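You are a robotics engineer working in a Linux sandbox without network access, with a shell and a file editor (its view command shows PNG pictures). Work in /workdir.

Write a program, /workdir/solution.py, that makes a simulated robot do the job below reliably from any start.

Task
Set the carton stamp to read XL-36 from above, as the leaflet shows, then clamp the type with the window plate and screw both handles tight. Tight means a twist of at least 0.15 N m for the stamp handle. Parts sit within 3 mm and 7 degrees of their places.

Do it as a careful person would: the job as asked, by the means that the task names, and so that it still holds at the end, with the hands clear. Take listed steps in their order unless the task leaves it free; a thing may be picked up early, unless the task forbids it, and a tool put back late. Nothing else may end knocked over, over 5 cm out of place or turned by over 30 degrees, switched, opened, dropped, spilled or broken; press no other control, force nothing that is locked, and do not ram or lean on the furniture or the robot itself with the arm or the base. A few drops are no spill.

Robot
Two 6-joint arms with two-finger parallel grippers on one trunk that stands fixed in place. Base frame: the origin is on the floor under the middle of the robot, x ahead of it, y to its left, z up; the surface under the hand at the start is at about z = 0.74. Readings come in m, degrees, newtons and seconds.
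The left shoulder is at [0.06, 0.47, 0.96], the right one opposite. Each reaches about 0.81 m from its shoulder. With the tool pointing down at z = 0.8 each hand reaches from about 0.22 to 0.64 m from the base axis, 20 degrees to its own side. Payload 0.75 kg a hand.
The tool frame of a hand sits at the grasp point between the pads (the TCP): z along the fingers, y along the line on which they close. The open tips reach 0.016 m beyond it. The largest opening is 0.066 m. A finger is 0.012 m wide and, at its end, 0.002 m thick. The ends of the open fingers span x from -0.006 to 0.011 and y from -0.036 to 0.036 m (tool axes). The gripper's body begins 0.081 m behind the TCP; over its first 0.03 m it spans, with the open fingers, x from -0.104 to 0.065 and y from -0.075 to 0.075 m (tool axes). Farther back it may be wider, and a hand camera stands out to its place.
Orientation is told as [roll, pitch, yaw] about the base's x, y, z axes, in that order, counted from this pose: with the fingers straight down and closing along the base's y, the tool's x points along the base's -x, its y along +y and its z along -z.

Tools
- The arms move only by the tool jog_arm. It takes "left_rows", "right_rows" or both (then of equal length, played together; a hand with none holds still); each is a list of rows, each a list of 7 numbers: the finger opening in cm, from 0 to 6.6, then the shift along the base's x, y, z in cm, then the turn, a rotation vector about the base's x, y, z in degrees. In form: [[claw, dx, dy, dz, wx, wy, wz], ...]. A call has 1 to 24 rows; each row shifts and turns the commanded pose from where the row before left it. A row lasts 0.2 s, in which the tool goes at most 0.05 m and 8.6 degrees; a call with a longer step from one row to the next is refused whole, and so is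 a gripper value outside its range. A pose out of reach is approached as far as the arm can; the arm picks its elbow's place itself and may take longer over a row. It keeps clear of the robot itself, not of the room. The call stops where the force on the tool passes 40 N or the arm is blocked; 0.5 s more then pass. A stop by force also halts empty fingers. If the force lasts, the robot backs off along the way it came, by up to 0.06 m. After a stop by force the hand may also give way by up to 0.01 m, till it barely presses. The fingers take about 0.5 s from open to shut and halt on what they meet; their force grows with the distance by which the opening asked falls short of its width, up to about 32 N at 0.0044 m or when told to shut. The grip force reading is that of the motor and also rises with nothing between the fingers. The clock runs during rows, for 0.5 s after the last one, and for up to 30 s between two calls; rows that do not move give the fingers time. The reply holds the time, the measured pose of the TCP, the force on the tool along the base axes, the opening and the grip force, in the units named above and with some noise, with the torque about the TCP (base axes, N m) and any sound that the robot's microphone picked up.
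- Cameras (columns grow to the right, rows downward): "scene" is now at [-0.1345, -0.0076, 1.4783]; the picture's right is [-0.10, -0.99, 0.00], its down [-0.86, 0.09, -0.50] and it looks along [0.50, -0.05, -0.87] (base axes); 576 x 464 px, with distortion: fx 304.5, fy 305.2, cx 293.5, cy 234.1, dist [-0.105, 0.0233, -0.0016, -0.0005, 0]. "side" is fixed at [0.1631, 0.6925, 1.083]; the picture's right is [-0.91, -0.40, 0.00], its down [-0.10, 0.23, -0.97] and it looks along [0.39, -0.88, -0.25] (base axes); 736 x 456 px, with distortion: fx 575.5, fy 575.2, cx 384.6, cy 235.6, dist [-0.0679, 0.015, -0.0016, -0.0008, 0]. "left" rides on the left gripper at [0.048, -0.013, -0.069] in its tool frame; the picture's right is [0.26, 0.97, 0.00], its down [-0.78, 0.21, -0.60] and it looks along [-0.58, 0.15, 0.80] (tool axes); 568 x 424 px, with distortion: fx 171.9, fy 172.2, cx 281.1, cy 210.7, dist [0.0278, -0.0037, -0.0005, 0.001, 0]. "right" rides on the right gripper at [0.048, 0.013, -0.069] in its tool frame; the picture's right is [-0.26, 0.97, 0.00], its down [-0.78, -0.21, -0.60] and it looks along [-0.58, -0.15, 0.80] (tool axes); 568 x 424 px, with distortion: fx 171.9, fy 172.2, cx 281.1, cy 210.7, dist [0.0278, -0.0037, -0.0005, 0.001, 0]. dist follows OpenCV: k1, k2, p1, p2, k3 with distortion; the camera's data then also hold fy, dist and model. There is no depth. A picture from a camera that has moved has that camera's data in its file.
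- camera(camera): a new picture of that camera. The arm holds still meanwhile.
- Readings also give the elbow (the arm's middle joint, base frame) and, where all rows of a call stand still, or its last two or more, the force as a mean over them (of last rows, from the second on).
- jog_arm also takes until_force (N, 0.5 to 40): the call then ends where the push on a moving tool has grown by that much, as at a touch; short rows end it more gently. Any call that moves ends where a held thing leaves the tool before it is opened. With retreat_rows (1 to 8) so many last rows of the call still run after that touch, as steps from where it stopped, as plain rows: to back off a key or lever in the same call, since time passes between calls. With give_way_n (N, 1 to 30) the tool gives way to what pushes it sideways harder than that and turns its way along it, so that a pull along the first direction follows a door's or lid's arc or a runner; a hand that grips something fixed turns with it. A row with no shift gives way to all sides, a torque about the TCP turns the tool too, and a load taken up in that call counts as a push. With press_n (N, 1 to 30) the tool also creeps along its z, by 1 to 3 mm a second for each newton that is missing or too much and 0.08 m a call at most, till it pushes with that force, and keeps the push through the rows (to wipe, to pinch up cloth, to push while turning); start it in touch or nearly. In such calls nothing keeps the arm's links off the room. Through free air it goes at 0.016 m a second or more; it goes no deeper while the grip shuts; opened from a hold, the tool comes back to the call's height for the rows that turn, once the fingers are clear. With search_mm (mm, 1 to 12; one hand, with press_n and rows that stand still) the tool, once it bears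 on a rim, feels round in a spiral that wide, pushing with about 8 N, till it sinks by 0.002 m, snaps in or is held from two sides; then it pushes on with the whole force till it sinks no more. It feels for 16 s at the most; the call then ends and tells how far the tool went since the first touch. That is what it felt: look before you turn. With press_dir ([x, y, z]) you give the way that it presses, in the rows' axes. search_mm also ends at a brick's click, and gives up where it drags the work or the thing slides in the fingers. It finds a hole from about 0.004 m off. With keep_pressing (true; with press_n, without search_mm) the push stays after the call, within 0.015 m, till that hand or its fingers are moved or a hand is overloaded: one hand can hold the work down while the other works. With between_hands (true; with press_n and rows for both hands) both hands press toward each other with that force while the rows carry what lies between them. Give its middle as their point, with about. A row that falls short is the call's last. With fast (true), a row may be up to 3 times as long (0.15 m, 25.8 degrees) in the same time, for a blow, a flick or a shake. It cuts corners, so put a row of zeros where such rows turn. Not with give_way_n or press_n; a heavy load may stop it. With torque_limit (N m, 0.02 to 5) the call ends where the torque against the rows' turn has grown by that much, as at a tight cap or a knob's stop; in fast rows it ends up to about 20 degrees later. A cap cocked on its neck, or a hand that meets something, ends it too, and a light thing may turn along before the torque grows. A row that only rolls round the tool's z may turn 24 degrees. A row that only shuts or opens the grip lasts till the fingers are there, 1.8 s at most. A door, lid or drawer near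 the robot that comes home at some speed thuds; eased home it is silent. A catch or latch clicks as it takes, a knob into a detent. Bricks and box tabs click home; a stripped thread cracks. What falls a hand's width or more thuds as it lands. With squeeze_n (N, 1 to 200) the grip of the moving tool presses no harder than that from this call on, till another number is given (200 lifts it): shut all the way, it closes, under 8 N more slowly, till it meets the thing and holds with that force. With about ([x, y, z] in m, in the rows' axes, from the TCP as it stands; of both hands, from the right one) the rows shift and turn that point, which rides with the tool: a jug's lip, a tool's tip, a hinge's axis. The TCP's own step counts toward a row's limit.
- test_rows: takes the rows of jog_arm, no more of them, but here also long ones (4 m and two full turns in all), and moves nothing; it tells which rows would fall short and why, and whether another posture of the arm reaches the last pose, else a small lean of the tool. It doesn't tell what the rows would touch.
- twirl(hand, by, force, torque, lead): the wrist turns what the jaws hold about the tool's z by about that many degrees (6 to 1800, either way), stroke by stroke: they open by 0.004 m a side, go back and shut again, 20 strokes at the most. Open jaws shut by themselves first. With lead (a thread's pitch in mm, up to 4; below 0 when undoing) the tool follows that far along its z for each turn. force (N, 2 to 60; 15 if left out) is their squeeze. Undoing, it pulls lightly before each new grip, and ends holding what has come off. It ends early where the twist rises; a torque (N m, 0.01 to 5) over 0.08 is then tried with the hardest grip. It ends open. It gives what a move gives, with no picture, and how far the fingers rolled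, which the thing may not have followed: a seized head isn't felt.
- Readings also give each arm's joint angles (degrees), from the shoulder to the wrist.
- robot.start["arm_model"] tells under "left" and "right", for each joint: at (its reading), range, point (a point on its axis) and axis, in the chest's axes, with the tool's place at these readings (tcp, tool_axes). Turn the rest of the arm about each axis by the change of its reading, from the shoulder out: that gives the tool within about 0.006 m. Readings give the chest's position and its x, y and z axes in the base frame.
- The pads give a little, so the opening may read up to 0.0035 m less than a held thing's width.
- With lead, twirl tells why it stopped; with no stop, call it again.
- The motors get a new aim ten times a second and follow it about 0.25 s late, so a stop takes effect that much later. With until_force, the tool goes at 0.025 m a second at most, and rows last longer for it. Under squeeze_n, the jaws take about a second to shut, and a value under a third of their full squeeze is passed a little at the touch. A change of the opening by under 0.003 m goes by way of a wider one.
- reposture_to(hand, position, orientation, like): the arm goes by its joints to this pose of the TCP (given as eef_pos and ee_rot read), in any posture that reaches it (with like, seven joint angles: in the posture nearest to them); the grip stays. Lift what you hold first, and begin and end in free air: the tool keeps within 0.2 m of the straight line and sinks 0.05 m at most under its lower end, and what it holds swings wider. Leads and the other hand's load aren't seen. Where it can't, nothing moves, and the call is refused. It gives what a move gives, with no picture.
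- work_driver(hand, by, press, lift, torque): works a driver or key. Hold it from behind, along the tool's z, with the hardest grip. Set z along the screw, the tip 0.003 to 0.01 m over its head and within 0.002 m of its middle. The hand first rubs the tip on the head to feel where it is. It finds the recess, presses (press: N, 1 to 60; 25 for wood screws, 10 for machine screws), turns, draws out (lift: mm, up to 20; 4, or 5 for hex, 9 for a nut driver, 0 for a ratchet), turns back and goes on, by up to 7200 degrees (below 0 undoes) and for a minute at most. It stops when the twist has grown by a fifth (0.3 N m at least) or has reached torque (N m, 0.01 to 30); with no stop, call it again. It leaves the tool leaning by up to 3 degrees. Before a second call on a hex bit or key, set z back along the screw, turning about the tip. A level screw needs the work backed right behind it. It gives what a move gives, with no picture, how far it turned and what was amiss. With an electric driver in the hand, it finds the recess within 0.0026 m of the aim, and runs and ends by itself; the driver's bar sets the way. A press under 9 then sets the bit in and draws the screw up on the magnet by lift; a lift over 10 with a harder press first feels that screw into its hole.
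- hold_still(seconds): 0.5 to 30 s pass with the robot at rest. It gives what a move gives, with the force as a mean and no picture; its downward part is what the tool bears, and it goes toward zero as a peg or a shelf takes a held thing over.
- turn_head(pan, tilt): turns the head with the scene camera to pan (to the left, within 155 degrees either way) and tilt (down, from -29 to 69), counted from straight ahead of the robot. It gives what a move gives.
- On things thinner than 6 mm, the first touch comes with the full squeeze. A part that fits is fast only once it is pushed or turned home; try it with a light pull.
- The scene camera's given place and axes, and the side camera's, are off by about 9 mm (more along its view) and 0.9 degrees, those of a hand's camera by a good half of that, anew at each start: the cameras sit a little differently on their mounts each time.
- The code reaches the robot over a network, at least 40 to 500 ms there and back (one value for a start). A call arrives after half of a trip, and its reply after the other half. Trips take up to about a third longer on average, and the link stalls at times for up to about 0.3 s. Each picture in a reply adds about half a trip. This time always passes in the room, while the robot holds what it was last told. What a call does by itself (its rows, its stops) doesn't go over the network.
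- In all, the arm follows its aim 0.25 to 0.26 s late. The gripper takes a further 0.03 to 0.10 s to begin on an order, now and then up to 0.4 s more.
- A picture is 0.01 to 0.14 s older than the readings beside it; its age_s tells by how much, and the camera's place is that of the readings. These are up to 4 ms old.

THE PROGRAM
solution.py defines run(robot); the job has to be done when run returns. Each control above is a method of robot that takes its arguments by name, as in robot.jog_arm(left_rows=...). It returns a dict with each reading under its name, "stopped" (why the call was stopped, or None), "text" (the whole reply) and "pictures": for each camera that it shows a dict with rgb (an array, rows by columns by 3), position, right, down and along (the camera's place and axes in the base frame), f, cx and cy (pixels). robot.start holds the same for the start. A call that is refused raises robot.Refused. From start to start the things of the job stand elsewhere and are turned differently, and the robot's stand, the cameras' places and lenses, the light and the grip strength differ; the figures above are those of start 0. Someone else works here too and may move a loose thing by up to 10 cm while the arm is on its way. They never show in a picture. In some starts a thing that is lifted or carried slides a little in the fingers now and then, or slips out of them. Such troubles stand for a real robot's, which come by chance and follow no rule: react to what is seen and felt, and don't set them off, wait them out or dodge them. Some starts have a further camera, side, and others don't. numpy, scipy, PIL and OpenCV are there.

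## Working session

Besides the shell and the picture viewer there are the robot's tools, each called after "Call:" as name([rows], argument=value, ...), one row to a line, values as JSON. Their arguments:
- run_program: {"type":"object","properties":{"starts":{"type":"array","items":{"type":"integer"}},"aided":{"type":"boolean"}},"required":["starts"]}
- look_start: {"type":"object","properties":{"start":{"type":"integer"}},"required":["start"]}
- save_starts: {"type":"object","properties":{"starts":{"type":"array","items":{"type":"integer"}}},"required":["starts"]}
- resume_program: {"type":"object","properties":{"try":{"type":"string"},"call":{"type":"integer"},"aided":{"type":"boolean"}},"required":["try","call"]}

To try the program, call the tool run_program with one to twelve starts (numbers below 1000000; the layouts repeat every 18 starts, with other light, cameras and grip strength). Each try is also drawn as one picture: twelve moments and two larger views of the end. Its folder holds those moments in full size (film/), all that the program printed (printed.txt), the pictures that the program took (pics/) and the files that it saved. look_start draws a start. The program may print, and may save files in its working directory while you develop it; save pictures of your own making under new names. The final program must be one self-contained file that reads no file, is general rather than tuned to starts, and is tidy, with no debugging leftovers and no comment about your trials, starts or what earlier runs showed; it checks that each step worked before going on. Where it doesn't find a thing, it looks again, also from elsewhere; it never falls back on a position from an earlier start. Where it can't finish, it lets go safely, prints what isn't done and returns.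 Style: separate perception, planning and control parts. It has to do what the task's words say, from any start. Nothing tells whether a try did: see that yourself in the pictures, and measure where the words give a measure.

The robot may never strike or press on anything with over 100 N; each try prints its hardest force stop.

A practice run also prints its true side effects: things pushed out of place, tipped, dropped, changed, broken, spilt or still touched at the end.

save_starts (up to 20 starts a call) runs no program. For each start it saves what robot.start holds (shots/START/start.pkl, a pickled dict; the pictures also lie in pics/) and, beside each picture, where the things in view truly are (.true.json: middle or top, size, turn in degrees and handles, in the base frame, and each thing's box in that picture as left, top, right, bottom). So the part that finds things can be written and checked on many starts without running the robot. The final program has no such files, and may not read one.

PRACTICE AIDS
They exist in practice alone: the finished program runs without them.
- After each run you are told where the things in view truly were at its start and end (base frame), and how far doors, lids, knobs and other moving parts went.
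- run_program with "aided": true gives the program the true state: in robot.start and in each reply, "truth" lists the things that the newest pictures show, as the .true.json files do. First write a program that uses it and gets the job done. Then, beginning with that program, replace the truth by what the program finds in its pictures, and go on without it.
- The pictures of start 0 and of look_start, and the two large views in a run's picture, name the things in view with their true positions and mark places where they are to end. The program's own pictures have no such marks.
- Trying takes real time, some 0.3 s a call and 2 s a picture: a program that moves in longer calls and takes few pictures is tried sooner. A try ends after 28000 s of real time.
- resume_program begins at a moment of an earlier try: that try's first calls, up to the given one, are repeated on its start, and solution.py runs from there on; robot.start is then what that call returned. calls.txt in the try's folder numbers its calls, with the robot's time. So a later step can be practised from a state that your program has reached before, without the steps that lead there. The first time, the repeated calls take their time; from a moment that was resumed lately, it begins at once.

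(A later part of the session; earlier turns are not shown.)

```bash
cd /workdir && cat src/c_vision.py; cat tmp/f7.py
```

```text
# ======================================================================================
# Perception: pictures, outline fitting and the calibration of the arms
# ======================================================================================

def sample(image, pixels):
    """The image at fractional pixels."""
    flat = pixels.reshape(-1, 2).astype(np.float32)
    grid = np.resize(flat, (len(flat) // 512 + 1, 512, 2))
    values = cv2.remap(image, grid, None, cv2.INTER_LINEAR, borderMode=cv2.BORDER_REPLICATE)
    return values.reshape((-1,) + image.shape[2:])[:len(flat)].reshape(
        pixels.shape[:-1] + image.shape[2:])


def correlation(a, b):
    a, b = a - a.mean(), b - b.mean()
    return float((a * b).sum() / (np.sqrt((a * a).sum() * (b * b).sum()) + 1e-9))


class View:
    """A picture together with the lens and the pose of its camera."""

    def __init__(self, picture):
        self.image = np.asarray(picture["rgb"], np.float32)
        self.size = np.array(self.image.shape[1::-1])
        self.focal = np.array([picture["f"], picture.get("fy", picture["f"])])
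        self.centre = np.array([picture["cx"], picture["cy"]])
        self.distortion = np.array(picture.get("dist", np.zeros(5)), float)
        left, _, right = np.linalg.svd(np.array([picture[key] for key in ("right", "down", "along")]))
        self.stated = shift(picture["position"])
        self.stated[:3, :3] = (left @ right).T
        self.pose = self.stated
        self.free = np.ones(self.image.shape[:2], np.uint8)
        self.grey = self.image.mean(-1) + 5
        red, blue = self.image[..., 0], self.image[..., 2]
        self.warmth = cv2.GaussianBlur((red - blue) / (self.image.sum(-1) + 30), (0, 0), 1)

    @property
    def eye(self):
        return self.pose[:3, 3]

    def local(self, points):
        return (points - self.eye) @ self.pose[:3, :3]

    def lens(self, local):
        """Pixels of points given in the camera's frame."""
        depth = np.maximum(local[..., 2], 1e-3)
        x, y = local[..., 0] / depth, local[..., 1] / depth
        k1, k2, p1, p2, k3 = self.distortion
        square = np.minimum(x * x + y * y, 5.0)
        stretch = 1 + square * (k1 + square * (k2 + square * k3))
        return np.stack([x * stretch + 2 * p1 * x * y + p2 * (square + 2 * x * x),
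                         y * stretch + 2 * p2 * x * y + p1 * (square + 2 * y * y)],
                        -1) * self.focal + self.centre

    def project(self, points):
        return self.lens(self.local(points))

    def shows(self, points, past_fingers=True):
        """Whether each point lies in the picture and, if asked, clear of the fingers."""
        local = self.local(points)
        pixels = self.lens(local)
        inside = (local[..., 2] > 0.01) & ((pixels > 3) & (pixels < self.size - 4)).all(-1)
        index = np.clip(pixels + 0.5, 0, self.size - 1).astype(int)
        return inside & (self.free[index[..., 1], index[..., 0]] > 0) if past_fingers else inside

    def on_level(self, pixels, height):
        """Where the lines of sight through the pixels meet a level plane."""
        matrix = np.array([[self.focal[0], 0, self.centre[0]], [0, self.focal[1], self.centre[1]],
                           [0, 0, 1]])
        flat = cv2.undistortPoints(np.array(pixels, float, order="C").reshape(-1, 1, 2), matrix, self.distortion)
        rays = np.c_[flat[:, 0], np.ones(len(flat))] @ self.pose[:3, :3].T
        return self.eye + rays * ((height - self.eye[2]) / np.minimum(rays[:, 2:], -1e-3))

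    def paint(self, mask, piece, rim):
        """Clears the mask where a convex piece, given in the camera's frame, is seen."""
        if (piece[:, 2] > 0).any():
            corners = cv2.convexHull(np.clip(self.lens(piece), -4000, 4000).round().astype(np.int32))
            cv2.fillConvexPoly(mask, corners, 0)
            cv2.polylines(mask, [corners], True, 0, 2 * rim + 1)

    def cover(self, pieces):
        """Marks the pixels of the fingers, given in the camera's frame, as not free."""
        for piece in pieces:
            self.paint(self.free, piece, 2)

    def find_edges(self, outline, reach):
        """Looks across an expected outline for edges; gives their pixels, normals and weights."""
        points, steps, brighter, tints = outline.fields
        pixels = self.project(points)
        along = self.project(points + steps / 2) - self.project(points - steps / 2)
        spacing = np.linalg.norm(along, axis=1)
        along = unit(along)
        normals = along[:, ::-1] * (-1, 1)
        polarity = np.sign(((self.project(points + brighter * 1e-4) - pixels) * normals).sum(1))
        offsets = np.arange(-reach - 1, reach + 1.01, 0.5)
        profiles = sample(self.image, pixels[:, None, None] + normals[:, None, None] * offsets[:, None, None]
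                          + along[:, None, None] * np.array([[-0.8], [0], [0.8]])).mean(2)
        change = profiles[:, 2:] - profiles[:, :-2]
        contrast = np.where(polarity[:, None] == 0, np.linalg.norm(change, axis=-1),
                            (change * tints[:, None]).sum(-1) * polarity[:, None])
        before, middle, after = contrast[:, :-2], contrast[:, 1:-1], contrast[:, 2:]
        offsets = offsets[2:-2]
        merit = (np.clip(middle, 0, 60) * ((middle > before) & (middle >= after))
                 * np.exp(-0.5 * (offsets / (0.8 * reach)) ** 2))
        best = np.arange(len(points)), merit.argmax(1)
        bend = np.minimum(before[best] - 2 * middle[best] + after[best], -1e-6)
        found = offsets[best[1]] + np.clip(0.25 * (before[best] - after[best]) / bend, -0.5, 0.5)
        strength = np.clip((middle[best] - 4) / 20, 0, 1) * (merit[best] > 0)
        return pixels + normals * found[:, None], normals, strength, np.minimum(spacing / 3, 1)


class Fit:
    """A shape's pose, refined until its outline lies on the edges of some pictures.

    It is held to the likeliest pose, or else to its first one, by the spreads at the pivot.
    """

    PIXEL_NOISE = 0.6

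    def __init__(self, shape, pose, views, spread, reaches, screens=(), pivot=None, likeliest=None):
        self.pose, self.start = pose, pose if likeliest is None else likeliest
        self.pivot = pose[:3, 3].copy() if pivot is None else pivot
        self.stiffness = np.diag(spread ** -2.0) if np.ndim(spread) == 1 else np.linalg.inv(spread)
        self.information = np.zeros((6, 6))
        self.matched = self.expected = self.share = 0.0
        for reach in reaches:
            matches = [self._match(shape, view, reach, screens) for view in views]
            matches = [match for match in matches if match]
            if not matches:
                return
            for _ in range(3):
                self._improve(matches, reach)

    @property
    def merit(self):
        """By how much the outline that is found exceeds the outline that is missing."""
        return 2 * self.matched - self.expected

    def _match(self, shape, view, reach, screens):
        eye = carry(invert(self.pose), view.eye)
        outline = shape.outline(eye)
        outline = outline[view.shows(carry(self.pose, outline.points))]
        outline = outline[~screened(shape.solids, eye, outline.points)]
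        outline = outline[~screened(screens, view.eye, carry(self.pose, outline.points))]
        if len(outline.points) < 6:
            return None
        return (view, outline.points) + view.find_edges(outline.carried(self.pose), reach)

    def _improve(self, matches, reach):
        information, pull = np.zeros((6, 6)), np.zeros(6)
        self.matched = self.expected = 0.0
        for view, points, edges, normals, strength, density in matches:
            points = carry(self.pose, points)
            local = view.local(points)
            misses = ((view.lens(local) - edges) * normals).sum(1)
            slope = normals * view.focal / local[:, 2:]
            slope = np.c_[slope, -(slope * local[:, :2]).sum(1) / local[:, 2]] @ view.pose[:3, :3].T
            slope = np.c_[slope, np.cross(points - self.pivot, slope)]
            weights = strength * density / (1 + (misses / (0.3 * reach)) ** 2) ** 2 / self.PIXEL_NOISE ** 2
            information += slope.T @ (slope * weights[:, None])
            pull += slope.T @ (weights * misses)
            self.matched += density[(abs(misses) < 0.8) & (strength > 0.2)].sum()
            self.expected += density.sum()
        pull += self.stiffness @ gap(self.pose, self.start, self.pivot)
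        self.pose = nudge(self.pose, -np.linalg.solve(information + self.stiffness, pull), self.pivot)
        self.information, self.share = information, self.matched / self.expected


def align_by_colour(view, landmarks, doubt, count):
    """Poses, within the doubt round that of a view, that put the board's colours into place."""
    points, warmth = landmarks.colour_chart()
    start, root, draws = view.pose, np.linalg.cholesky(doubt), np.random.default_rng(0)

    def disagreement(step):
        view.pose = nudge(start, root @ step)
        seen = view.shows(points)
        if seen.sum() < 50:
            return 1
        return 0.002 * step @ step - correlation(sample(view.warmth, view.project(points[seen])), warmth[seen])

    best = np.zeros((count, 6))
    for width in (1.3, 0.5, 0.2):
        steps = np.vstack([best, np.repeat(best, 300 // count, 0) + width * draws.normal(size=(300, 6))])
        best = np.array(sorted(steps, key=disagreement)[:count])
    view.pose = start
    return [nudge(start, root @ step) for step in best]


def spot_frame(view, xs, ys, height):
    """The level pose, within these bounds and at this height, that fits the frame's blue best."""
    cell = 3 * MM
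    grid = np.moveaxis(np.mgrid[slice(*xs, cell), slice(*ys, cell), height + FRAME_TOP:1][..., 0], 0, -1)
    shown = view.shows(grid)
    plan = sample(view.warmth, view.project(grid))
    plan = np.where(shown, plan, plan[shown].mean() if shown.any() else 0).astype(np.float32)
    patch = np.moveaxis(np.mgrid[-36:37, -36:37, 0:1][..., 0], 0, -1) * cell
    finds = []
    for yaw in np.arange(-75, 76, 3) * DEG:
        blue = FRAME.covers(carry(spin(Z, -yaw), patch))
        scores = cv2.matchTemplate(plan, -blue.astype(np.float32), cv2.TM_CCOEFF)
        row, column = np.unravel_index(scores.argmax(), scores.shape)
        finds.append((scores.max() / blue.sum(), yaw, tuple(grid[row + 36, column + 36])))
    _, yaw, middle = max(finds)
    return shift(middle - FRAME_TOP * Z) @ spin(Z, yaw)


def find_board(view):
    """The board's pose in the base frame, from a view that shows all of it; or None."""
    height = TABLE_HEIGHT + BOARD_THICKNESS
    guess = spot_frame(view, (0.15, 0.8), both(0.55), height)
    fit = Fit(Landmarks(np.eye(4)), guess, [view], spreads(15, (1, 1, 3)), (4, 3, 2, 1.5))
    if fit.share < 0.3 or fit.matched < 50:
        return None
    middle = view.on_level(view.project(fit.pose[:3, 3]), height)[0]
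    return shift(middle) @ turn_of(levelled(fit.pose))


class Calibration:
    """Where a hand and its camera truly are, given what the arm's joints read.

    Its errors are the zeros of the six joints, the pose of the shoulder and that of the camera
    on the hand. They are fitted to all camera poses that pictures of the board have given.
    """

    DOUBT = np.r_[np.array([1, 1, 1, 4, 4, 4]) * DEG, spreads((20, 20, 8), (0.6, 0.6, 1.5)), spreads(7, 0.5)]
    SCATTER = spreads(0.2, 0.04)

    def __init__(self, chain, shoulder, mount):
        self.chain, self.nominal_shoulder, self.nominal_mount = chain, shoulder, mount
        self.sightings, self.seen_mount = [], None
        self.covariance = np.diag(self.DOUBT ** 2)
        self._adopt(np.zeros(18))

    def _adopt(self, errors):
        self.errors, self.zeros = errors, errors[:6]
        self.shoulder = nudge(self.nominal_shoulder, errors[6:12])
        self.mount = nudge(self.nominal_mount, errors[12:])

    def tool(self, joints):
        return self.shoulder @ self.chain.tool(joints + self.zeros)

    def joints(self, tool):
        return self.chain.joints(invert(self.shoulder) @ tool) - self.zeros

    def jacobian(self, joints, point):
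        return self.chain.jacobian(joints + self.zeros, point, self.shoulder)

    def _camera(self, joints):
        """The camera's pose and how it changes with each error."""
        tool = self.tool(joints)
        camera = tool @ self.mount
        slope = np.zeros((6, 18))
        slope[:, :6] = self.jacobian(joints, self.mount[:3, 3])
        slope[:, 6:12] = np.eye(6)
        slope[:3, 9:12] = np.cross(np.eye(3), camera[:3, 3] - self.shoulder[:3, 3]).T
        slope[:3, 12:15] = slope[3:, 15:] = tool[:3, :3]
        return camera, slope

    def _refit(self):
        for _ in range(2):
            information = np.diag(self.DOUBT ** -2.0)
            pull = -information @ self.errors
            for joints, seen, weight in self.sightings:
                camera, slope = self._camera(joints)
                miss = gap(seen, camera)
                weight = weight / (1 + miss @ weight @ miss / 60) if len(self.sightings) > 3 else weight
                information += slope.T @ weight @ slope
                pull += slope.T @ weight @ miss
            if self.seen_mount:
                seen, weight = self.seen_mount
                information[12:, 12:] += weight
                pull[12:] += weight @ gap(seen, self.mount)
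            self.covariance = np.linalg.inv(information)
            self._adopt(self.errors + self.covariance @ pull)

    def learn_mount(self, views, opening):
        """Finds the camera's pose on the hand from the edges of the empty fingers."""
        fingers, contrast = Fingertips(opening), 0
        edges, shifts = fingers.edges[::3], np.mgrid[-17:18, -17:18, -17:18].reshape(3, -1).T * MM
        for view in views:
            view.pose = self.nominal_mount
            outside, inside = (sample(view.grey, view.project(edges.points + side * edges.brighter + shifts[:, None]))
                               for side in both(-0.8 * MM))
            contrast += np.clip(np.log(outside / inside), -0.2, 0.7).sum(1)
        fit = Fit(fingers, shift(shifts[contrast.argmax()]), views, spreads(7, 0.5), (3, 2, 1.5), (),
                  views[0].eye, np.eye(4))
        if fit.share > 0.7:
            self.seen_mount = invert(fit.pose) @ self.nominal_mount, blurred(fit.information, spreads(0.3, 0.3))
            self._refit()
        return self.seen_mount is not None

    def forget(self, joints):
        """Drops what was learnt from the picture taken in this posture."""
        self.sightings = [sighting for sighting in self.sightings if sighting[0] is not joints]
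        self._refit()

    def _expect(self, view, joints):
        """Gives a view the pose that the joints tell; returns the doubt about it."""
        view.pose, slope = self._camera(joints)
        return 2 * slope @ self.covariance @ slope.T + np.diag(spreads(1, 0.2) ** 2)

    def glance(self, view, joints, screens):
        """Gives a hand camera's view a pose that does not rest on where the frame is."""
        fit = Fit(BOARD, np.eye(4), [view], self._expect(view, joints) / 4, (3, 2, 1.5), screens, view.eye)
        if fit.share > 0.5:
            view.pose = invert(fit.pose) @ view.pose

    def locate(self, view, joints, landmarks, screens):
        """Gives a hand camera's view its true pose and learns from it; tells if that worked."""
        doubt = self._expect(view, joints)
        camera = view.pose
        fit = Fit(landmarks, np.eye(4), [view], doubt, (3, 3, 2, 1.5), screens, view.eye)
        if len(self.sightings) < 3 or (fit.share < 0.65 and fit.expected > 200):
            doubt = doubt + np.diag(spreads(4, 1) ** 2)
            fit = max([fit] + [Fit(landmarks, camera @ invert(guess), [view], 2 * doubt, (6, 4, 3, 3, 2, 1.5),
                                   screens, view.eye, np.eye(4))
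                               for guess in [camera] + align_by_colour(view, landmarks, doubt, 10)],
                      key=lambda fit: fit.matched)
        if fit.share < 0.55 or fit.matched < (25 if len(self.sightings) > 2 else 120):
            return False
        view.pose = invert(fit.pose) @ camera
        self.sightings.append((joints, view.pose, blurred(fit.information, self.SCATTER)))
        self._refit()
        return True


def blurred(information, scatter):
    """The information that is left when an independent scatter is added."""
    return information @ np.linalg.inv(np.eye(6) + np.diag(scatter ** 2) @ information)
import sys,glob; sys.path.insert(0,'/workdir/dev'); sys.path.insert(0,'/workdir/tmp')
from dbg import *
import core_old as old
from multiprocessing import Pool
np.set_printoptions(precision=2)
def one(d):
    cv2.setNumThreads(1)
    r=d.split('/')[-1]; st,V=views(r+'/'); R=[]
    for i,v in enumerate(V):
        d=v.d
        if any(a=='plate' for a,_ in d['seated']) or (d['held'] and d['held'][0]=='plate'): break
        parts=[Part(SH[a],p) for a,p in d['seated']]+[Part(SH[a],p) for a,p,g in d['loose']]+([Part(SH[d['held'][0]],d['held'][1])] if d['held'] else [])
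        scr=screens_of(parts,HALO); b=Fit(BOARD,np.eye(4),[v],spreads(.7,.15),(2,1.5),np.concatenate([scr,FRAME.solids]),v.eye); v.pose=invert(b.pose)@v.pose
        scr=np.concatenate([scr,BOARD.solids]); row=[]
        for m in (old,core):
            v.__class__=m.View
            f=m.Fit(m.FRAME,np.eye(4),[v],spreads((3,3,.1),(.05,.05,2)),(4,3,2,1.5),scr); s=m.Fit(m.FRAME,np.eye(4),[v],spreads(.02,.02),(1.5,),scr)
            row+=[s.share,f.expected,*(gap(f.pose,np.eye(4))/spreads(1,1))[[0,1,5]]]
        if row[1]>40: R.append(row)
    R=np.array(R)
    return r[4:],len(R),*[f"| share {R[:,k].mean():.2f} min {R[:,k].min():.2f} mean {R[:,k+2:k+5].mean(0)} sd {R[:,k+2:k+5].std(0)}" for k in (0,5)]
if __name__=='__main__':
    for o in Pool(2).map(one,[d for p in sys.argv[1:] for d in sorted(glob.glob(f'/workdir/runs/{p}*'))]): print(*o)
```

```bash
cd /workdir && cat src/d_parts.py
```

```text
# ======================================================================================
# Perception: finding the parts
# ======================================================================================

NEAR = 0.2
FIRM_SEAT = spreads((1, 0.7, 1), (1, 1.3, 1))


class Part:
    """A loose part as last seen; its range is the distance from which that was."""

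    def __init__(self, shape, pose, seen_from=np.inf):
        self.shape, self.pose, self.range = shape, pose, seen_from
        self.inspected = self.visited = False

    @property
    def centre(self):
        return carry(self.pose, self.shape.centre)

    @property
    def pieces(self):
        return [carry(self.pose, piece) for piece in self.shape.pieces]

    @property
    def stands(self):
        return self.pose[2, 2] > np.cos(12 * DEG)


def screens_of(parts, margin=0.0):
    """The solids with which these parts hide what is behind them."""
    return np.concatenate([np.zeros((0, 12, 4))]
                          + [placed(part.shape.solids, part.pose, margin) for part in parts])


def backdrop(tones, mask, blur):
    """The prevailing colour round each pixel among those of the mask."""
    size = tones.shape[1::-1]
    small = (size[0] // 4, size[1] // 4)
    tones = cv2.resize(tones, small, interpolation=cv2.INTER_AREA)
    mask = cv2.resize(mask.astype(np.float32), small, interpolation=cv2.INTER_AREA) > 0.99
    level = np.median(tones[mask], axis=0) if mask.any() else np.zeros(3)
    for tolerance in (0.4, 0.2, 0.15):
        miss = tones - level
        oddness = (miss.mean(-1) / tolerance) ** 2 + (3 * (miss[..., 0] - miss[..., 2]) / tolerance) ** 2
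        weights = (mask / (1 + oddness) ** 2).astype(np.float32)
        level = level + (cv2.GaussianBlur((miss * weights[..., None]).astype(np.float32), (0, 0), blur / 4)
                         / (cv2.GaussianBlur(weights, (0, 0), blur / 4)[..., None] + 0.01))
    return cv2.resize(level.astype(np.float32), size)


class Evidence:
    """How much each spot of a view looks like a type, a handle or the plate, from -1 to 1.

    The maps belong to a camera in the same place that looks straight down. Colours are judged
    against the board or the table round them; spots that show known things count 0.
    """

    SIZE, FOCAL = 640, 160

    def __init__(self, view, landmarks, known):
        self.view, self.landmarks = view, landmarks
        self.screens = np.concatenate([landmarks.solids, screens_of(known)])
        self.plan = View({"rgb": np.zeros((self.SIZE, self.SIZE, 3)), "f": self.FOCAL, "cx": self.SIZE / 2,
                          "cy": self.SIZE / 2, "position": view.eye, "right": -Y, "down": -X, "along": -Z})
        rows, columns = (self.SIZE / 2 - np.mgrid[:self.SIZE, :self.SIZE]) / self.FOCAL
        floor = view.eye + view.eye[2] * np.dstack([rows, columns, 0 * rows - 1])
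        self.plan.free = (view.shows(floor) & BOARD.near(floor)).astype(np.uint8)
        self.plan.free[[0, -1]] = self.plan.free[:, [0, -1]] = 0
        hidden = BOARD.lookalikes + [carry(landmarks.frame, FRAME.mouth)]
        for piece in hidden + [piece for part in known for piece in part.pieces]:
            self.plan.paint(self.plan.free, self.plan.local(piece), 2)
        tones = np.log(cv2.GaussianBlur(sample(view.image, view.project(floor)), (0, 0), 0.7) + 3)
        on_board, blur = BOARD.covers(floor), self.FOCAL * 0.04 / max(view.eye[2], 0.1)
        contrast = tones - sum(mask[..., None] * backdrop(tones, mask * self.plan.free, blur)
                               for mask in (on_board, ~on_board))
        red, green, blue = np.moveaxis(contrast, -1, 0)
        light = contrast.mean(-1)
        unlike_frame = (np.where(on_board, 0.8, 0.55) - blue + red) / 0.12
        ramps = {"dark": [(-light - 0.3) / 0.15, unlike_frame,
                          (blue - red - np.where(on_board, 0.11, 0.08)) / 0.06 + (-light - 0.8).clip(0) / 0.12],
                 "orange": [(red - blue - np.where(on_board, 0.1, 0.3)) / 0.06,
                            (red - green - np.where(on_board, 0.035, 0.1)) / 0.025],
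                 "grey": [np.where(on_board, blue - red - 0.2, light - 0.25) / 0.08, (light + 0.35) / 0.1,
                          unlike_frame]}
        self.maps = {colour: (np.min(ramp, 0).clip(-1, 1) * self.plan.free).astype(np.float32)
                     for colour, ramp in ramps.items()}
        for piece in BOARD.wooden:
            self.plan.paint(self.maps["orange"], self.plan.local(piece), 2)
        self.patches = {colour: image.clip(0) for colour, image in self.maps.items()}

    def _pixels(self, points):
        offsets = points - self.plan.eye
        return self.SIZE / 2 + self.FOCAL * offsets[..., 1::-1] / np.minimum(offsets[..., 2:], -0.02)

    def _scale(self, point):
        """Pixels to a metre at the height of the point."""
        return self.FOCAL / max(self.plan.eye[2] - point[2], 0.02)

    def _stamp(self, shape, pose):
        """The look of a part, 1 on its body and -1 on its sign, and the pixel of its middle."""
        outlines = [self._pixels(carry(pose, piece)) for piece in shape.seen_pieces]
        corner = np.floor(np.vstack(outlines).min(0)) - 1
        size = (np.vstack(outlines).max(0) - corner).astype(int) + 3
        fine = np.full(2 * size[::-1], 100, np.uint8)

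        def fixed(pixels):
            return (16 * (2 * (pixels - corner) + 0.5)).astype(np.int32)

        for outline in outlines:
            cv2.fillConvexPoly(fine, cv2.convexHull(fixed(outline)), 200, shift=4)
        top = carry(pose, TYPE_TOP * Z)
        if shape.strokes and unit(self.plan.eye - top) @ pose[:3, 2] > 0.15:
            thickness = 2 * shape.STROKE * self._scale(top) * np.sqrt((self.plan.eye - top) @ pose[:3, 2]
                                                                      / (self.plan.eye - top)[2])
            cv2.polylines(fine, [fixed(self._pixels(carry(pose, stroke))) for stroke in shape.strokes],
                          False, 0, max(1, round(thickness - 1)), shift=4)
        stamp = cv2.resize(fine, tuple(size), interpolation=cv2.INTER_AREA).astype(np.float32) / 100 - 1
        return stamp, corner + (size - 1) / 2

    def _slide(self, shape, pose, reach):
        """The best agreement that a level shift within the reach gives, and the shifted pose."""
        stamp, middle = self._stamp(shape, pose)
        centre = carry(pose, shape.centre)
        steps = round(reach * self._scale(centre))
        window = cv2.getRectSubPix(self.maps[shape.colour], tuple(np.add(stamp.shape[::-1], 2 * steps)), tuple(middle))
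        _, agreement, _, (column, row) = cv2.minMaxLoc(cv2.matchTemplate(window, stamp, cv2.TM_CCORR))
        return agreement, shift(np.array([steps - row, steps - column, 0]) / self._scale(centre)) @ pose

    def _sinking(self, shape, pose):
        """How deep a part in this pose would lie in what supports it; negative if it floats."""
        points = carry(pose, shape.skin)
        points -= 2.5 * MM * unit((points - carry(pose, shape.centre)) * (1, 1, 0))
        return (self.landmarks.support(points) - points[:, 2]).max()

    def rate(self, shape, pose):
        """The agreement with a part, the same as a share, and the share of the part that is in sight."""
        stamp, middle = self._stamp(shape, pose)
        colours = cv2.getRectSubPix(self.maps[shape.colour], stamp.shape[::-1], tuple(middle))
        agreement, seen = (stamp * colours).sum(), abs(stamp)[colours != 0].sum()
        return agreement, agreement / (seen + 1), seen / (abs(stamp).sum() + 1)

    def erase(self, pieces):
        """Leaves the spots of these pieces out from now on."""
        for piece in pieces:
            for image in (*self.maps.values(), *self.patches.values()):
                self.plan.paint(image, self.plan.local(piece), 3)

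    def pass_over(self, colour, spot):
        """Leaves a spot out of the search for further patches."""
        cv2.circle(self.patches[colour], self._pixels(spot).astype(int), round(16 * MM * self._scale(spot)), 0, -1)

    def blob(self, colour):
        """The place of the largest patch of a colour that is left; or None."""
        height = 0.012
        scale = self._scale(height * Z)
        filled = cv2.morphologyEx(self.patches[colour], cv2.MORPH_CLOSE, np.ones((1 + round(6 * MM * scale),) * 2))
        _, strength, _, pixel = cv2.minMaxLoc(cv2.GaussianBlur(filled, (0, 0), 7 * MM * scale))
        return self.plan.on_level(pixel, height)[0] if strength > 0.4 else None

    def confirm(self, shape, pose):
        """The merit of a part that rests near this pose, 0 if it is not there, and its fitted pose."""
        fit = Fit(shape, pose, [self.view], spreads((4, 4, 0.3), (0.3, 0.3, 8)), (3, 2, 1.5), self.screens,
                  carry(pose, shape.centre))
        agreement, share, in_sight = self.rate(shape, fit.pose)
        sound = (share > 0.3 and in_sight > 0.3 and fit.share > (0.6 if shape is PLATE else 0.42)
                 and abs(self._sinking(shape, fit.pose)) < 3 * MM)
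        return sound * agreement * fit.share ** 2, fit.pose

    def recognise(self, shapes, standing, spot):
        """The part that explains a patch best, or None; the standing shapes are not tried lying."""
        guesses, reach = [], 80 * MM if PLATE in shapes else 16 * MM
        for level in np.unique(self.landmarks.support(spot + np.mgrid[-4:5, -4:5, 0:1].reshape(3, -1).T * reach / 4)):
            foot = self.plan.on_level(self._pixels(spot), level + 0.012)[0] - 0.012 * Z
            for shape in shapes:
                for rest, yaws in zip(shape.rests[:1 if shape in standing else None], shape.yaws):
                    agreement, pose = max((self._slide(shape, shift(foot) @ spin(Z, yaw) @ rest, reach)
                                           for yaw in yaws), key=lambda guess: guess[0])
                    if self._sinking(shape, pose) > -3 * MM:
                        guesses.append((agreement, shape, pose))
        most = max([guess[0] for guess in guesses], default=0)
        finds = [self.confirm(shape, pose) + (shape,) for agreement, shape, pose in guesses
                 if agreement > 0.4 * most > 0]
        merit, pose, shape = max(finds, key=lambda find: find[0], default=(0, None, None))
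        return Part(shape, pose, np.linalg.norm(self.view.eye - carry(pose, shape.centre))) if merit else None


def find_held(shape, last, seat, pads, view, screens):
    """The fit of a part between the pads, or None, and whether it has slid from its seat there."""
    axes = np.kron(np.eye(2), pads[:3, :3])

    def best_of(poses, spread):
        doubt = axes @ np.diag(spread ** 2) @ axes.T
        return max((Fit(Unglared(shape), pose, [view], doubt, (4, 3, 2, 1.5), screens, pads[:3, 3], seat)
                    for pose in poses), key=lambda fit: fit.merit)

    def moved(xs, zs, turns):
        return [nudge(seat, axes @ (spreads(1, 1) * (x, 0, z, 0, turn, 0)), pads[:3, 3])
                for x, z, turn in itertools.product(xs, zs, turns)]

    still = best_of([last], FIRM_SEAT)
    if still.share < 0.85:
        still = best_of([still.pose] + moved((-2, 0, 2), (-2, 2), (-3, 3)), FIRM_SEAT)
    best = still
    for poses, spread in ((moved([0], range(4, 25, 4), [0]), FIRM_SEAT + spreads((0, 0, 15), 0)),
                          (moved((-5, 0, 5), (-2, 4, 10), (-14, 0, 14)), spreads((5, 1, 8), (4, 12, 6)))):
        if best.share < 0.75:
            fit = best_of(poses, spread)
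            far = np.linalg.norm(gap(fit.pose, seat, pads[:3, 3]) / spreads(6, 5)) > 1
            best = fit if far and fit.share > 0.75 and fit.merit > best.merit + 15 else best
    trace("held", shape.name, "%.2f/%d %.2f/%d" % (still.share, still.matched, best.share, best.matched), axes.T @ gap(best.pose, seat, pads[:3, 3]) / spreads(1, 1), best is not still)
    return best if best.share > 0.5 else None, best is not still


def find_seated(part, view, screens):
    """The fit of a part that was put at its pose in the stamp; or None."""
    fits = [Fit(Unglared(part.shape), shift(step * Y) @ part.pose, [view], spreads((1, 3, 1), 1.2),
                (4, 3, 2, 1.5), screens, part.centre, part.pose) for step in (0,) + both(3 * MM)]
    best = max(fits, key=lambda fit: fit.merit)
    trace("seated", part.shape.name, "%.2f/%d" % (best.share, best.matched), gap(best.pose, part.pose, part.centre) / spreads(1, 1))
    return best if best.share > 0.55 and best.matched > 12 else None


class Site:
    """What is known of the frame, of the parts that sit in it and of those that are loose."""

    def __init__(self, board):
        self.room = np.concatenate([BOARD.surroundings, placed(ROOM, invert(board))])
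        self.landmarks = Landmarks(np.eye(4))
        self.loose, self.seated = [], []

    @property
    def frame(self):
        return self.landmarks.frame

    def solids(self, without=None):
        return np.concatenate([self.room, self.landmarks.solids] + [
            placed(part.shape.bulk, part.pose) for part in self.loose + self.seated if part is not without])

    def screens(self, parts):
        return np.concatenate([self.landmarks.solids, screens_of(parts)])

    def move_frame(self, pose):
        """Takes the frame, with all that sits in it, to be at this pose on the board."""
        motion, self.landmarks = levelled(pose) @ invert(self.frame), Landmarks(levelled(pose))
        for part in self.seated:
            part.pose = motion @ part.pose

    def drag_frame(self, stud, step):
        """Takes a stud to have been dragged by a step, with the other one trailing."""
        arm = (2 * (stud - self.frame[:3, 3]) * (1, 1, 0))
        self.move_frame(nudge(self.frame, np.r_[step, np.cross(arm, step) / (arm @ arm)], stud))

    def track_frame(self, view, held):
        """Follows the frame where a view shows that it has moved."""
        riders = {part: (Unglared(part.shape), invert(self.frame) @ part.pose) for part in self.seated}
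        handles = [part for part in riders if part.shape is HANDLE and part.inspected]
        stamp = Assembly([(FRAME, np.eye(4))] + [riders[part] for part in handles],
                         [riders[part] for part in riders if part not in handles])
        screens = np.concatenate([BOARD.solids, screens_of(self.loose + held, HALO)])

        def best_from(poses, doubt=3.0, reaches=(4, 3, 2, 1.5)):
            spread = spreads((doubt, doubt, 0.1), (0.05, 0.05, 0.7 * doubt))
            return max((Fit(stamp, pose, [view], spread, reaches, screens) for pose in poses),
                       key=lambda fit: fit.merit)

        still = best_from([self.frame], 0.02, (1.5,))
        if still.share > 0.93 or still.expected < 22:
            return
        fit = best_from([self.frame])
        if fit.share < 0.7:
            guesses = [nudge(self.frame, times * step) for step in np.diag(spreads(3, 2.5))[[0, 5]]
                       for times in (1, -1, 2.5, -2.5)]
            fit = best_from([fit.pose, spot_frame(view, both(0.28), both(0.33), 0)] + guesses)
        slid = best_from([fit.pose @ shift(step * MM * Y) for step in (-17, -10, -4, 4, 10, 17)])
        fit = slid if slid.merit > fit.merit + 20 else fit
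        trace("frame", "%.2f/%d %.2f/%d" % (still.share, still.matched, fit.share, fit.matched), gap(fit.pose, self.frame)[[0, 1, 5]] / (MM, MM, DEG))
        slight = (abs(gap(fit.pose, self.frame)) < spreads(3, 2)).all()
        sound = (fit.share > 0.62 and fit.matched > 55) or (slight and fit.share > 0.88)
        if sound and fit.merit > max(still.merit, 0) + (12 if slight else 20) + 0.05 * fit.expected:
            self.move_frame(fit.pose)

    def update(self, view, held=()):
        """Checks the loose parts that a view shows and adds those that are new in it."""
        evidence = Evidence(view, self.landmarks, self.seated + list(held))
        doubtful = []
        for part in sorted(self.loose, key=lambda part: np.linalg.norm(part.centre - view.eye)):
            distance, in_sight = np.linalg.norm(part.centre - view.eye), evidence.rate(part.shape, part.pose)[2]
            if in_sight > 0.3 and distance < max(1.3 * part.range, 0.3):
                merit, pose = evidence.confirm(part.shape, part.pose)
                if not merit or (distance < 0.8 * part.range > 0.8 * NEAR):
                    doubtful.append((part, in_sight))
                    continue
                if distance < max(1.3 * part.range, NEAR):
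                    part.pose, part.range = pose, min(part.range, distance)
            evidence.erase(part.pieces)
        found = self._discover(evidence, [part for part, _ in doubtful])
        for part, in_sight in doubtful:
            replaced = any(np.linalg.norm(new.centre - part.centre) < 14 * MM for new in found)
            _, share, left = evidence.rate(part.shape, part.pose)
            if replaced or (share < 0 and left > 0.25) or any(new.shape is part.shape is PLATE for new in found):
                self.loose.remove(part)
        self.loose += found

    def _discover(self, evidence, doubtful):
        sure = [part for part in self.loose + self.seated if part not in doubtful]
        standing = SPARES + [part.shape for part in sure if part.stands and part.inspected and part.shape in TYPES]
        found = []
        for shapes in (TYPES + SPARES, [HANDLE], [PLATE]):
            spots = [part.centre for part in doubtful if part.shape in shapes]
            for _ in range(0 if any(part.shape is PLATE is shapes[0] for part in sure) else 8):
                spot = spots.pop(0) if spots else evidence.blob(shapes[0].colour)
                if spot is None:
                    break
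                part = evidence.recognise(shapes, standing, spot)
                if part and all(np.linalg.norm(part.centre - other.centre) > 11 * MM for other in sure + found):
                    found.append(part)
                    evidence.erase(part.pieces)
                evidence.pass_over(shapes[0].colour, spot)
        return found
```

```bash
cd /workdir && cat dev/dbg.py dev/ed.py tmp/f5.py; cat dev/t.py; cat build.py
```

```text
import sys; sys.path.insert(0,'/workdir/dev')
import pickle, time
from core import *
import core
np.set_printoptions(precision=2,suppress=True,linewidth=200)
def canvas(v,z=2,gamma=0.75): return cv2.resize((255*(v.image[...,::-1]/255)**gamma).astype(np.uint8),None,fx=z,fy=z,interpolation=cv2.INTER_CUBIC)
def overlay(im,v,shape,pose,z=2,col=(0,255,0),screens=()):
    eye=carry(invert(pose),v.eye); o=shape.outline(eye); o=o[~screened(shape.solids,eye,o.points)]; P=carry(pose,o.points); P=P[v.shows(P)]; P=P[~screened(screens,v.eye,P)]
    for u in (v.project(P)+.5)*z-.5: cv2.circle(im,tuple(int(round(a*8)) for a in u),5,col,-1,cv2.LINE_AA,3)
    return im
def sheet(ims,n,path='/workdir/tmp/a.png',scale=1):
    h=max(i.shape[0] for i in ims); w=max(i.shape[1] for i in ims); ims=[cv2.copyMakeBorder(i,0,h-i.shape[0],0,w-i.shape[1],0) for i in ims]
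    ims+= [0*ims[0]]*((-len(ims))%n); o=np.vstack([np.hstack(ims[i:i+n]) for i in range(0,len(ims),n)])
    cv2.imwrite(path,o if scale==1 else cv2.resize(o,None,fx=scale,fy=scale,interpolation=cv2.INTER_AREA))
def tool_read(r,h):
    T=shift(r[h+'_eef_pos']); T[:3,:3]=Rotation.from_euler('xyz',r[h+'_ee_rot'],degrees=True).as_matrix()@np.diag([-1.,1,-1]); return T
def load(run):
    import glob
    f=open(glob.glob(f'/workdir/runs/{run.rstrip("/")}{"" if run.endswith("/") else "*"}/log.pkl')[0],'rb'); out=[]
    try:
        while True: out.append(pickle.load(f))
    except (EOFError,pickle.UnpicklingError): pass
    return out[0],out[1:]
def views(run):
    import glob
    st,log=load(run); out=[]
    for d in pickle.load(open(glob.glob(f'/workdir/runs/{run.rstrip("/")}{"" if run.endswith("/") else "*"}/views.pkl')[0],'rb')):
        log2=[l for l in log if 'refused' not in l[2]]
        n,k,r=log2[d['n']-1]; v=View(r['pictures'][k['camera']]); v.pose=d['pose']; v.d=d; v.truth=r.get('truth'); v.hand=Hand(1 if k['camera']=='right' else -1)
        v.cover([carry(invert(d['mount']),p) for p in v.hand.in_sight(d['opening'])]); out.append(v)
    return st,out
def crop(v,p,half=50,z=4,gamma=.75):
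    u=v.project(np.array(p)); im=cv2.getRectSubPix(v.image,(2*half,2*half),tuple(u)); return cv2.resize((255*(im[...,::-1]/255)**gamma).astype(np.uint8),None,fx=z,fy=z,interpolation=cv2.INTER_CUBIC)
class FakeRobot:
    def __init__(s,st): s.start=st
def replay(run):
    """yields (name, arm, view, d) with joints as read"""
    import glob
    st,log=load(run); log=[l for l in log if 'refused' not in l[2]]; arms={n:Arm(FakeRobot(st),n) for n in('left','right')}
    D={d['n']:d for d in pickle.load(open(glob.glob(f'/workdir/runs/{run.rstrip("/")}{"" if run.endswith("/") else "*"}/views.pkl')[0],'rb'))}
    for i,(n,k,r) in enumerate(log):
        if 'time' in r:
            for a in arms.values(): a._read(r)
        if n=='camera' and k['camera']=='scene' and arms['left'].calibration is None:
            B=find_board(View(r['pictures']['scene']))
            for a in arms.values(): a.calibration=Calibration(a.chain,invert(B)@a.shoulder,a.mount)
        elif n=='camera' and k['camera'] in arms:
            a=arms[k['camera']]; a.robot.camera=lambda camera:r; v=a.picture(); v.d=D.get(i+1,{}); yield a,v
def survey():
    for run,L in pickle.load(open('/workdir/tmp/survey.pkl','rb')).items():
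        for im,f,c,k,pose,free,d in L:
            v=View(dict(rgb=im,f=f[0],fy=f[1],cx=c[0],cy=c[1],dist=k,right=X,down=Y,along=Z,position=0*X)); v.pose=pose; v.free=free; v.d=d; v.run=run; yield v
NAMES={'letter x type':0,'letter l type':1,'dash type':2,'figure three type':3,'figure six type':4}
def shape_of(name): return TYPES[NAMES[name]] if name in NAMES else PLATE if 'plate' in name else HANDLE
def crop_overlay(v,shape,pose,p,half=45,z=3,col=(0,255,0)):
    im=crop(v,p,half,z); u0=v.project(np.array(p)); eye=carry(invert(pose),v.eye); o=shape.outline(eye); o=o[~screened(shape.solids,eye,o.points)]
    for u in (v.project(carry(pose,o.points))-u0+half)*z-.5: cv2.circle(im,tuple(int(round(a*8)) for a in u),4,col,-1,cv2.LINE_AA,3)
    return im
SH={s.name:s for s in [HANDLE,PLATE]+TYPES+SPARES}; SH.update(Board=BOARD,Frame=FRAME)
def state(run,n):
    import glob
    d=glob.glob(f'/workdir/runs/{run}*')[0]; st=pickle.load(open(d+'/log.pkl','rb')); R=FakeRobot(st); R.Refused=KeyError
    class U(pickle.Unpickler):
        def persistent_load(s,k): return R if k=='robot' else Trouble if k=='trouble' else KeyError if k=='refused' else st if k=='reply' else Hand(1 if k=='hand1' else -1) if k[:4]=='hand' else SH[k[5:]]
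        def find_class(s,m,n): return getattr(core,n) if hasattr(core,n) and not m.startswith(('numpy','builtins','functools')) else super().find_class(m,n)
    return U(open(f'{d}/state_{n}.pkl','rb')).load()
def show(run,idx,n=3,z=1.1):
    V=views(run)[1]; ims=[]
    for i in idx:
        v=V[i]; d=v.d; im=canvas(v,z); parts=[Part(SH[a],p) for a,p in d['seated']]+[Part(SH[a],p) for a,p,_ in d['loose']]+([Part(SH[d['held'][0]],d['held'][1])] if d['held'] else [])
        scr=np.concatenate([BOARD.solids,screens_of(parts)]); overlay(im,v,FRAME,d['frame'],z,screens=scr)
        for p in parts: overlay(im,v,p.shape,p.pose,z,(0,0,255),scr)
        cv2.putText(im,f"{i} n{d['n']}",(5,18),0,.6,(0,255,255),2); ims.append(im)
    sheet(ims,n)
def handle_views():
    for o in pickle.load(open('/workdir/tmp/handles.pkl','rb')):
        v=View(dict(rgb=o['im'],f=o['f'][0],fy=o['f'][1],cx=o['c'][0],cy=o['c'][1],dist=o['k'],right=X,down=Y,along=Z,position=0*X)); v.pose=o['cam']; v.free=o['free']; v.d=o['d']; v.o=o; yield v
def edit(p,*pairs):
    p='/workdir/src/'+p+'.py' if '/' not in p else p
    s=open(p).read()
    for a,b in pairs:
        if isinstance(a,tuple):
            i=s.index(a[0]); assert s.count(a[0])==1,(p,a[0],s.count(a[0])); j=len(s) if a[1] is None else s.index(a[1],i); s=s[:i]+b+s[j:]
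        else:
            assert s.count(a)==1,(p,a,s.count(a)); s=s.replace(a,b)
    open(p,'w').write(s)
import sys,glob; sys.path.insert(0,'/workdir/dev')
from dbg import *
from multiprocessing import Pool
np.set_printoptions(precision=1)
# tracker replay: keeps its own frame estimate through the run
def one(d):
    cv2.setNumThreads(1)
    r=d.split('/')[-1]; st,V=views(r+'/'); y0=[t for t in st['truth'] if t['name']=='stamp board'][0]['centre'][1]; O=np.array([.52,y0,.751]); out=[]; G=np.eye(4); n=0; E=[]
    for i,v in enumerate(V):
        d=v.d; s=Site(shift(O)); s.landmarks=Landmarks(G); s.seated=[Part(SH[a],G@invert(d['frame'])@p) for a,p in d['seated']]; s.loose=[Part(SH[a],p,g) for a,p,g in d['loose']]
        for p in s.seated: p.inspected=True
        held=[Part(SH[d['held'][0]],d['held'][1])] if d['held'] else []
        s.track_frame(v,held); n+=not np.allclose(s.frame,G); G=s.frame
        t=[t for t in v.truth if t['name']=='stamp frame']
        if t:
            e=np.r_[(G[:2,3]+O[:2]-t[0]['centre'][:2])/MM,np.degrees(np.arctan2(G[1,0],G[0,0]))-t[0]['yaw']-90]; E.append(e)
            if abs(e).max()>1.6: out.append(f'{i}{e}')
    return r,'moves',n,np.std(E,0),len(out),*out[:6]
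if __name__=='__main__':
    for o in Pool(2).map(one,[d for p in sys.argv[1:] for d in sorted(glob.glob(f'/workdir/runs/{p}*'))]): print(*o)
# tracing tail: trace() goes to trace.txt, views to views.pkl, job state to state_N.pkl
np.set_printoptions(precision=1,suppress=True,linewidth=220)
import os as _os, traceback as _tb
_R=None; _F=open('trace.txt','w'); _V=[]; _J=[]; _t0=_time.time()
def trace(tag,*a):
    if tag=='look':
        v,arm=a[:2]; h=_J[0].cell.hold; site=_J[0].cell.site
        _V.append(dict(n=_R.n,pose=v.pose,tool=arm.tool,opening=arm.opening,mount=arm.calibration.mount,ok=a[2],frame=site.frame,held=h and (h.shape.name,h.part.pose),loose=[(p.shape.name,p.pose,p.range) for p in site.loose],seated=[(p.shape.name,p.pose) for p in site.seated]))
        _pickle.dump(_V,open('views.pkl','wb')); a=(len(_V)-1,arm.name[0])+a[2:]
    if tag in('step','move','mishap'): save_state()
    print(f"{_R.n:4d} {_R.last['time']:5.0f} {tag}",*[np.round(x,1) if isinstance(x,(float,np.floating)) else x for x in a],file=_F,flush=True)
_SH={s.name:s for s in [HANDLE,PLATE]+TYPES+SPARES}; _SH.update(Board=BOARD,Frame=FRAME)
_CL=('Assembly','Job','Workcell','Arm','Chain','Calibration','Site','Part','Hold','Landmarks','Outline')
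class _P(_pickle.Pickler):
    def persistent_id(s,o):
        if o is _R: return 'robot'
        if o is _R.Refused: return 'refused'
        if isinstance(o,Shape): return 'shape'+o.name
        if o is BOARD or o is FRAME: return 'shape'+type(o).__name__
        if isinstance(o,Hand): return 'hand%d'%(o is _J[0].cell.arms[1].hand)
        if isinstance(o,dict) and 'pictures' in o: return 'reply'
        if o is Trouble: return 'trouble'
class _U(_pickle.Unpickler):
    def persistent_load(s,k): return _R if k=='robot' else Trouble if k=='trouble' else _R.Refused if k=='refused' else _R.start if k=='reply' else Hand(1 if k=='hand1' else -1) if k[:4]=='hand' else _SH[k[5:]]
    def find_class(s,m,n): return globals()[n] if n in _CL else super().find_class(m,n)
def save_state():
    import sys,types
    m=sys.modules.setdefault(Job.__module__,types.ModuleType(Job.__module__))
    for k in _CL: setattr(m,k,globals()[k])
    _P(open(f'state_{_R.n}.pkl','wb')).dump(_J[0])
_run=run; _init=Job.__init__
def _job_init(s,robot): _init(s,robot); _J.append(s)
Job.__init__=_job_init
def resume(path):
    job=_U(open(path,'rb')).load(); _J.append(job); return job
def run(robot):
    global _R
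    _R=Recorder(robot)
    try: (main if 'main' in globals() else _run)(_R)
    except Exception: print(_tb.format_exc()[-900:]); print(_tb.format_exc(),file=_F,flush=True)
    L=open('trace.txt').read().splitlines()
    print('calls',_R.n,'sim',_R.last['time'],'real %.0f'%(_time.time()-_t0),'mishaps',[l[11:70] for l in L if ' mishap ' in l])
import glob,sys,re
text='\n\n\n'.join(open(f).read().strip('\n') for f in sorted(glob.glob('/workdir/src/*.py')))+'\n'
open('/workdir/dev/core.py','w').write(text+'\n\ndef trace(*a): pass\n')
if len(sys.argv)>1 and sys.argv[1]=='final':
    text=''.join(l for l in text.splitlines(True) if not re.match(r'\s*trace\(',l) and not l.rstrip().endswith('# dev'))
    open('/workdir/solution.py','w').write(text)
elif len(sys.argv)>1: open('/workdir/solution.py','w').write(text+'\n\n'+open('/workdir/dev/rec.py').read()+'\n\n'+open(sys.argv[1]).read()+(f'''
def main(robot):
    job=resume('/workdir/runs/{sys.argv[2]}/state_{sys.argv[3]}.pkl'); {sys.argv[4] if len(sys.argv)>4 else 'pass'}
    job.carry_out()
''' if len(sys.argv)>2 else ''))
```

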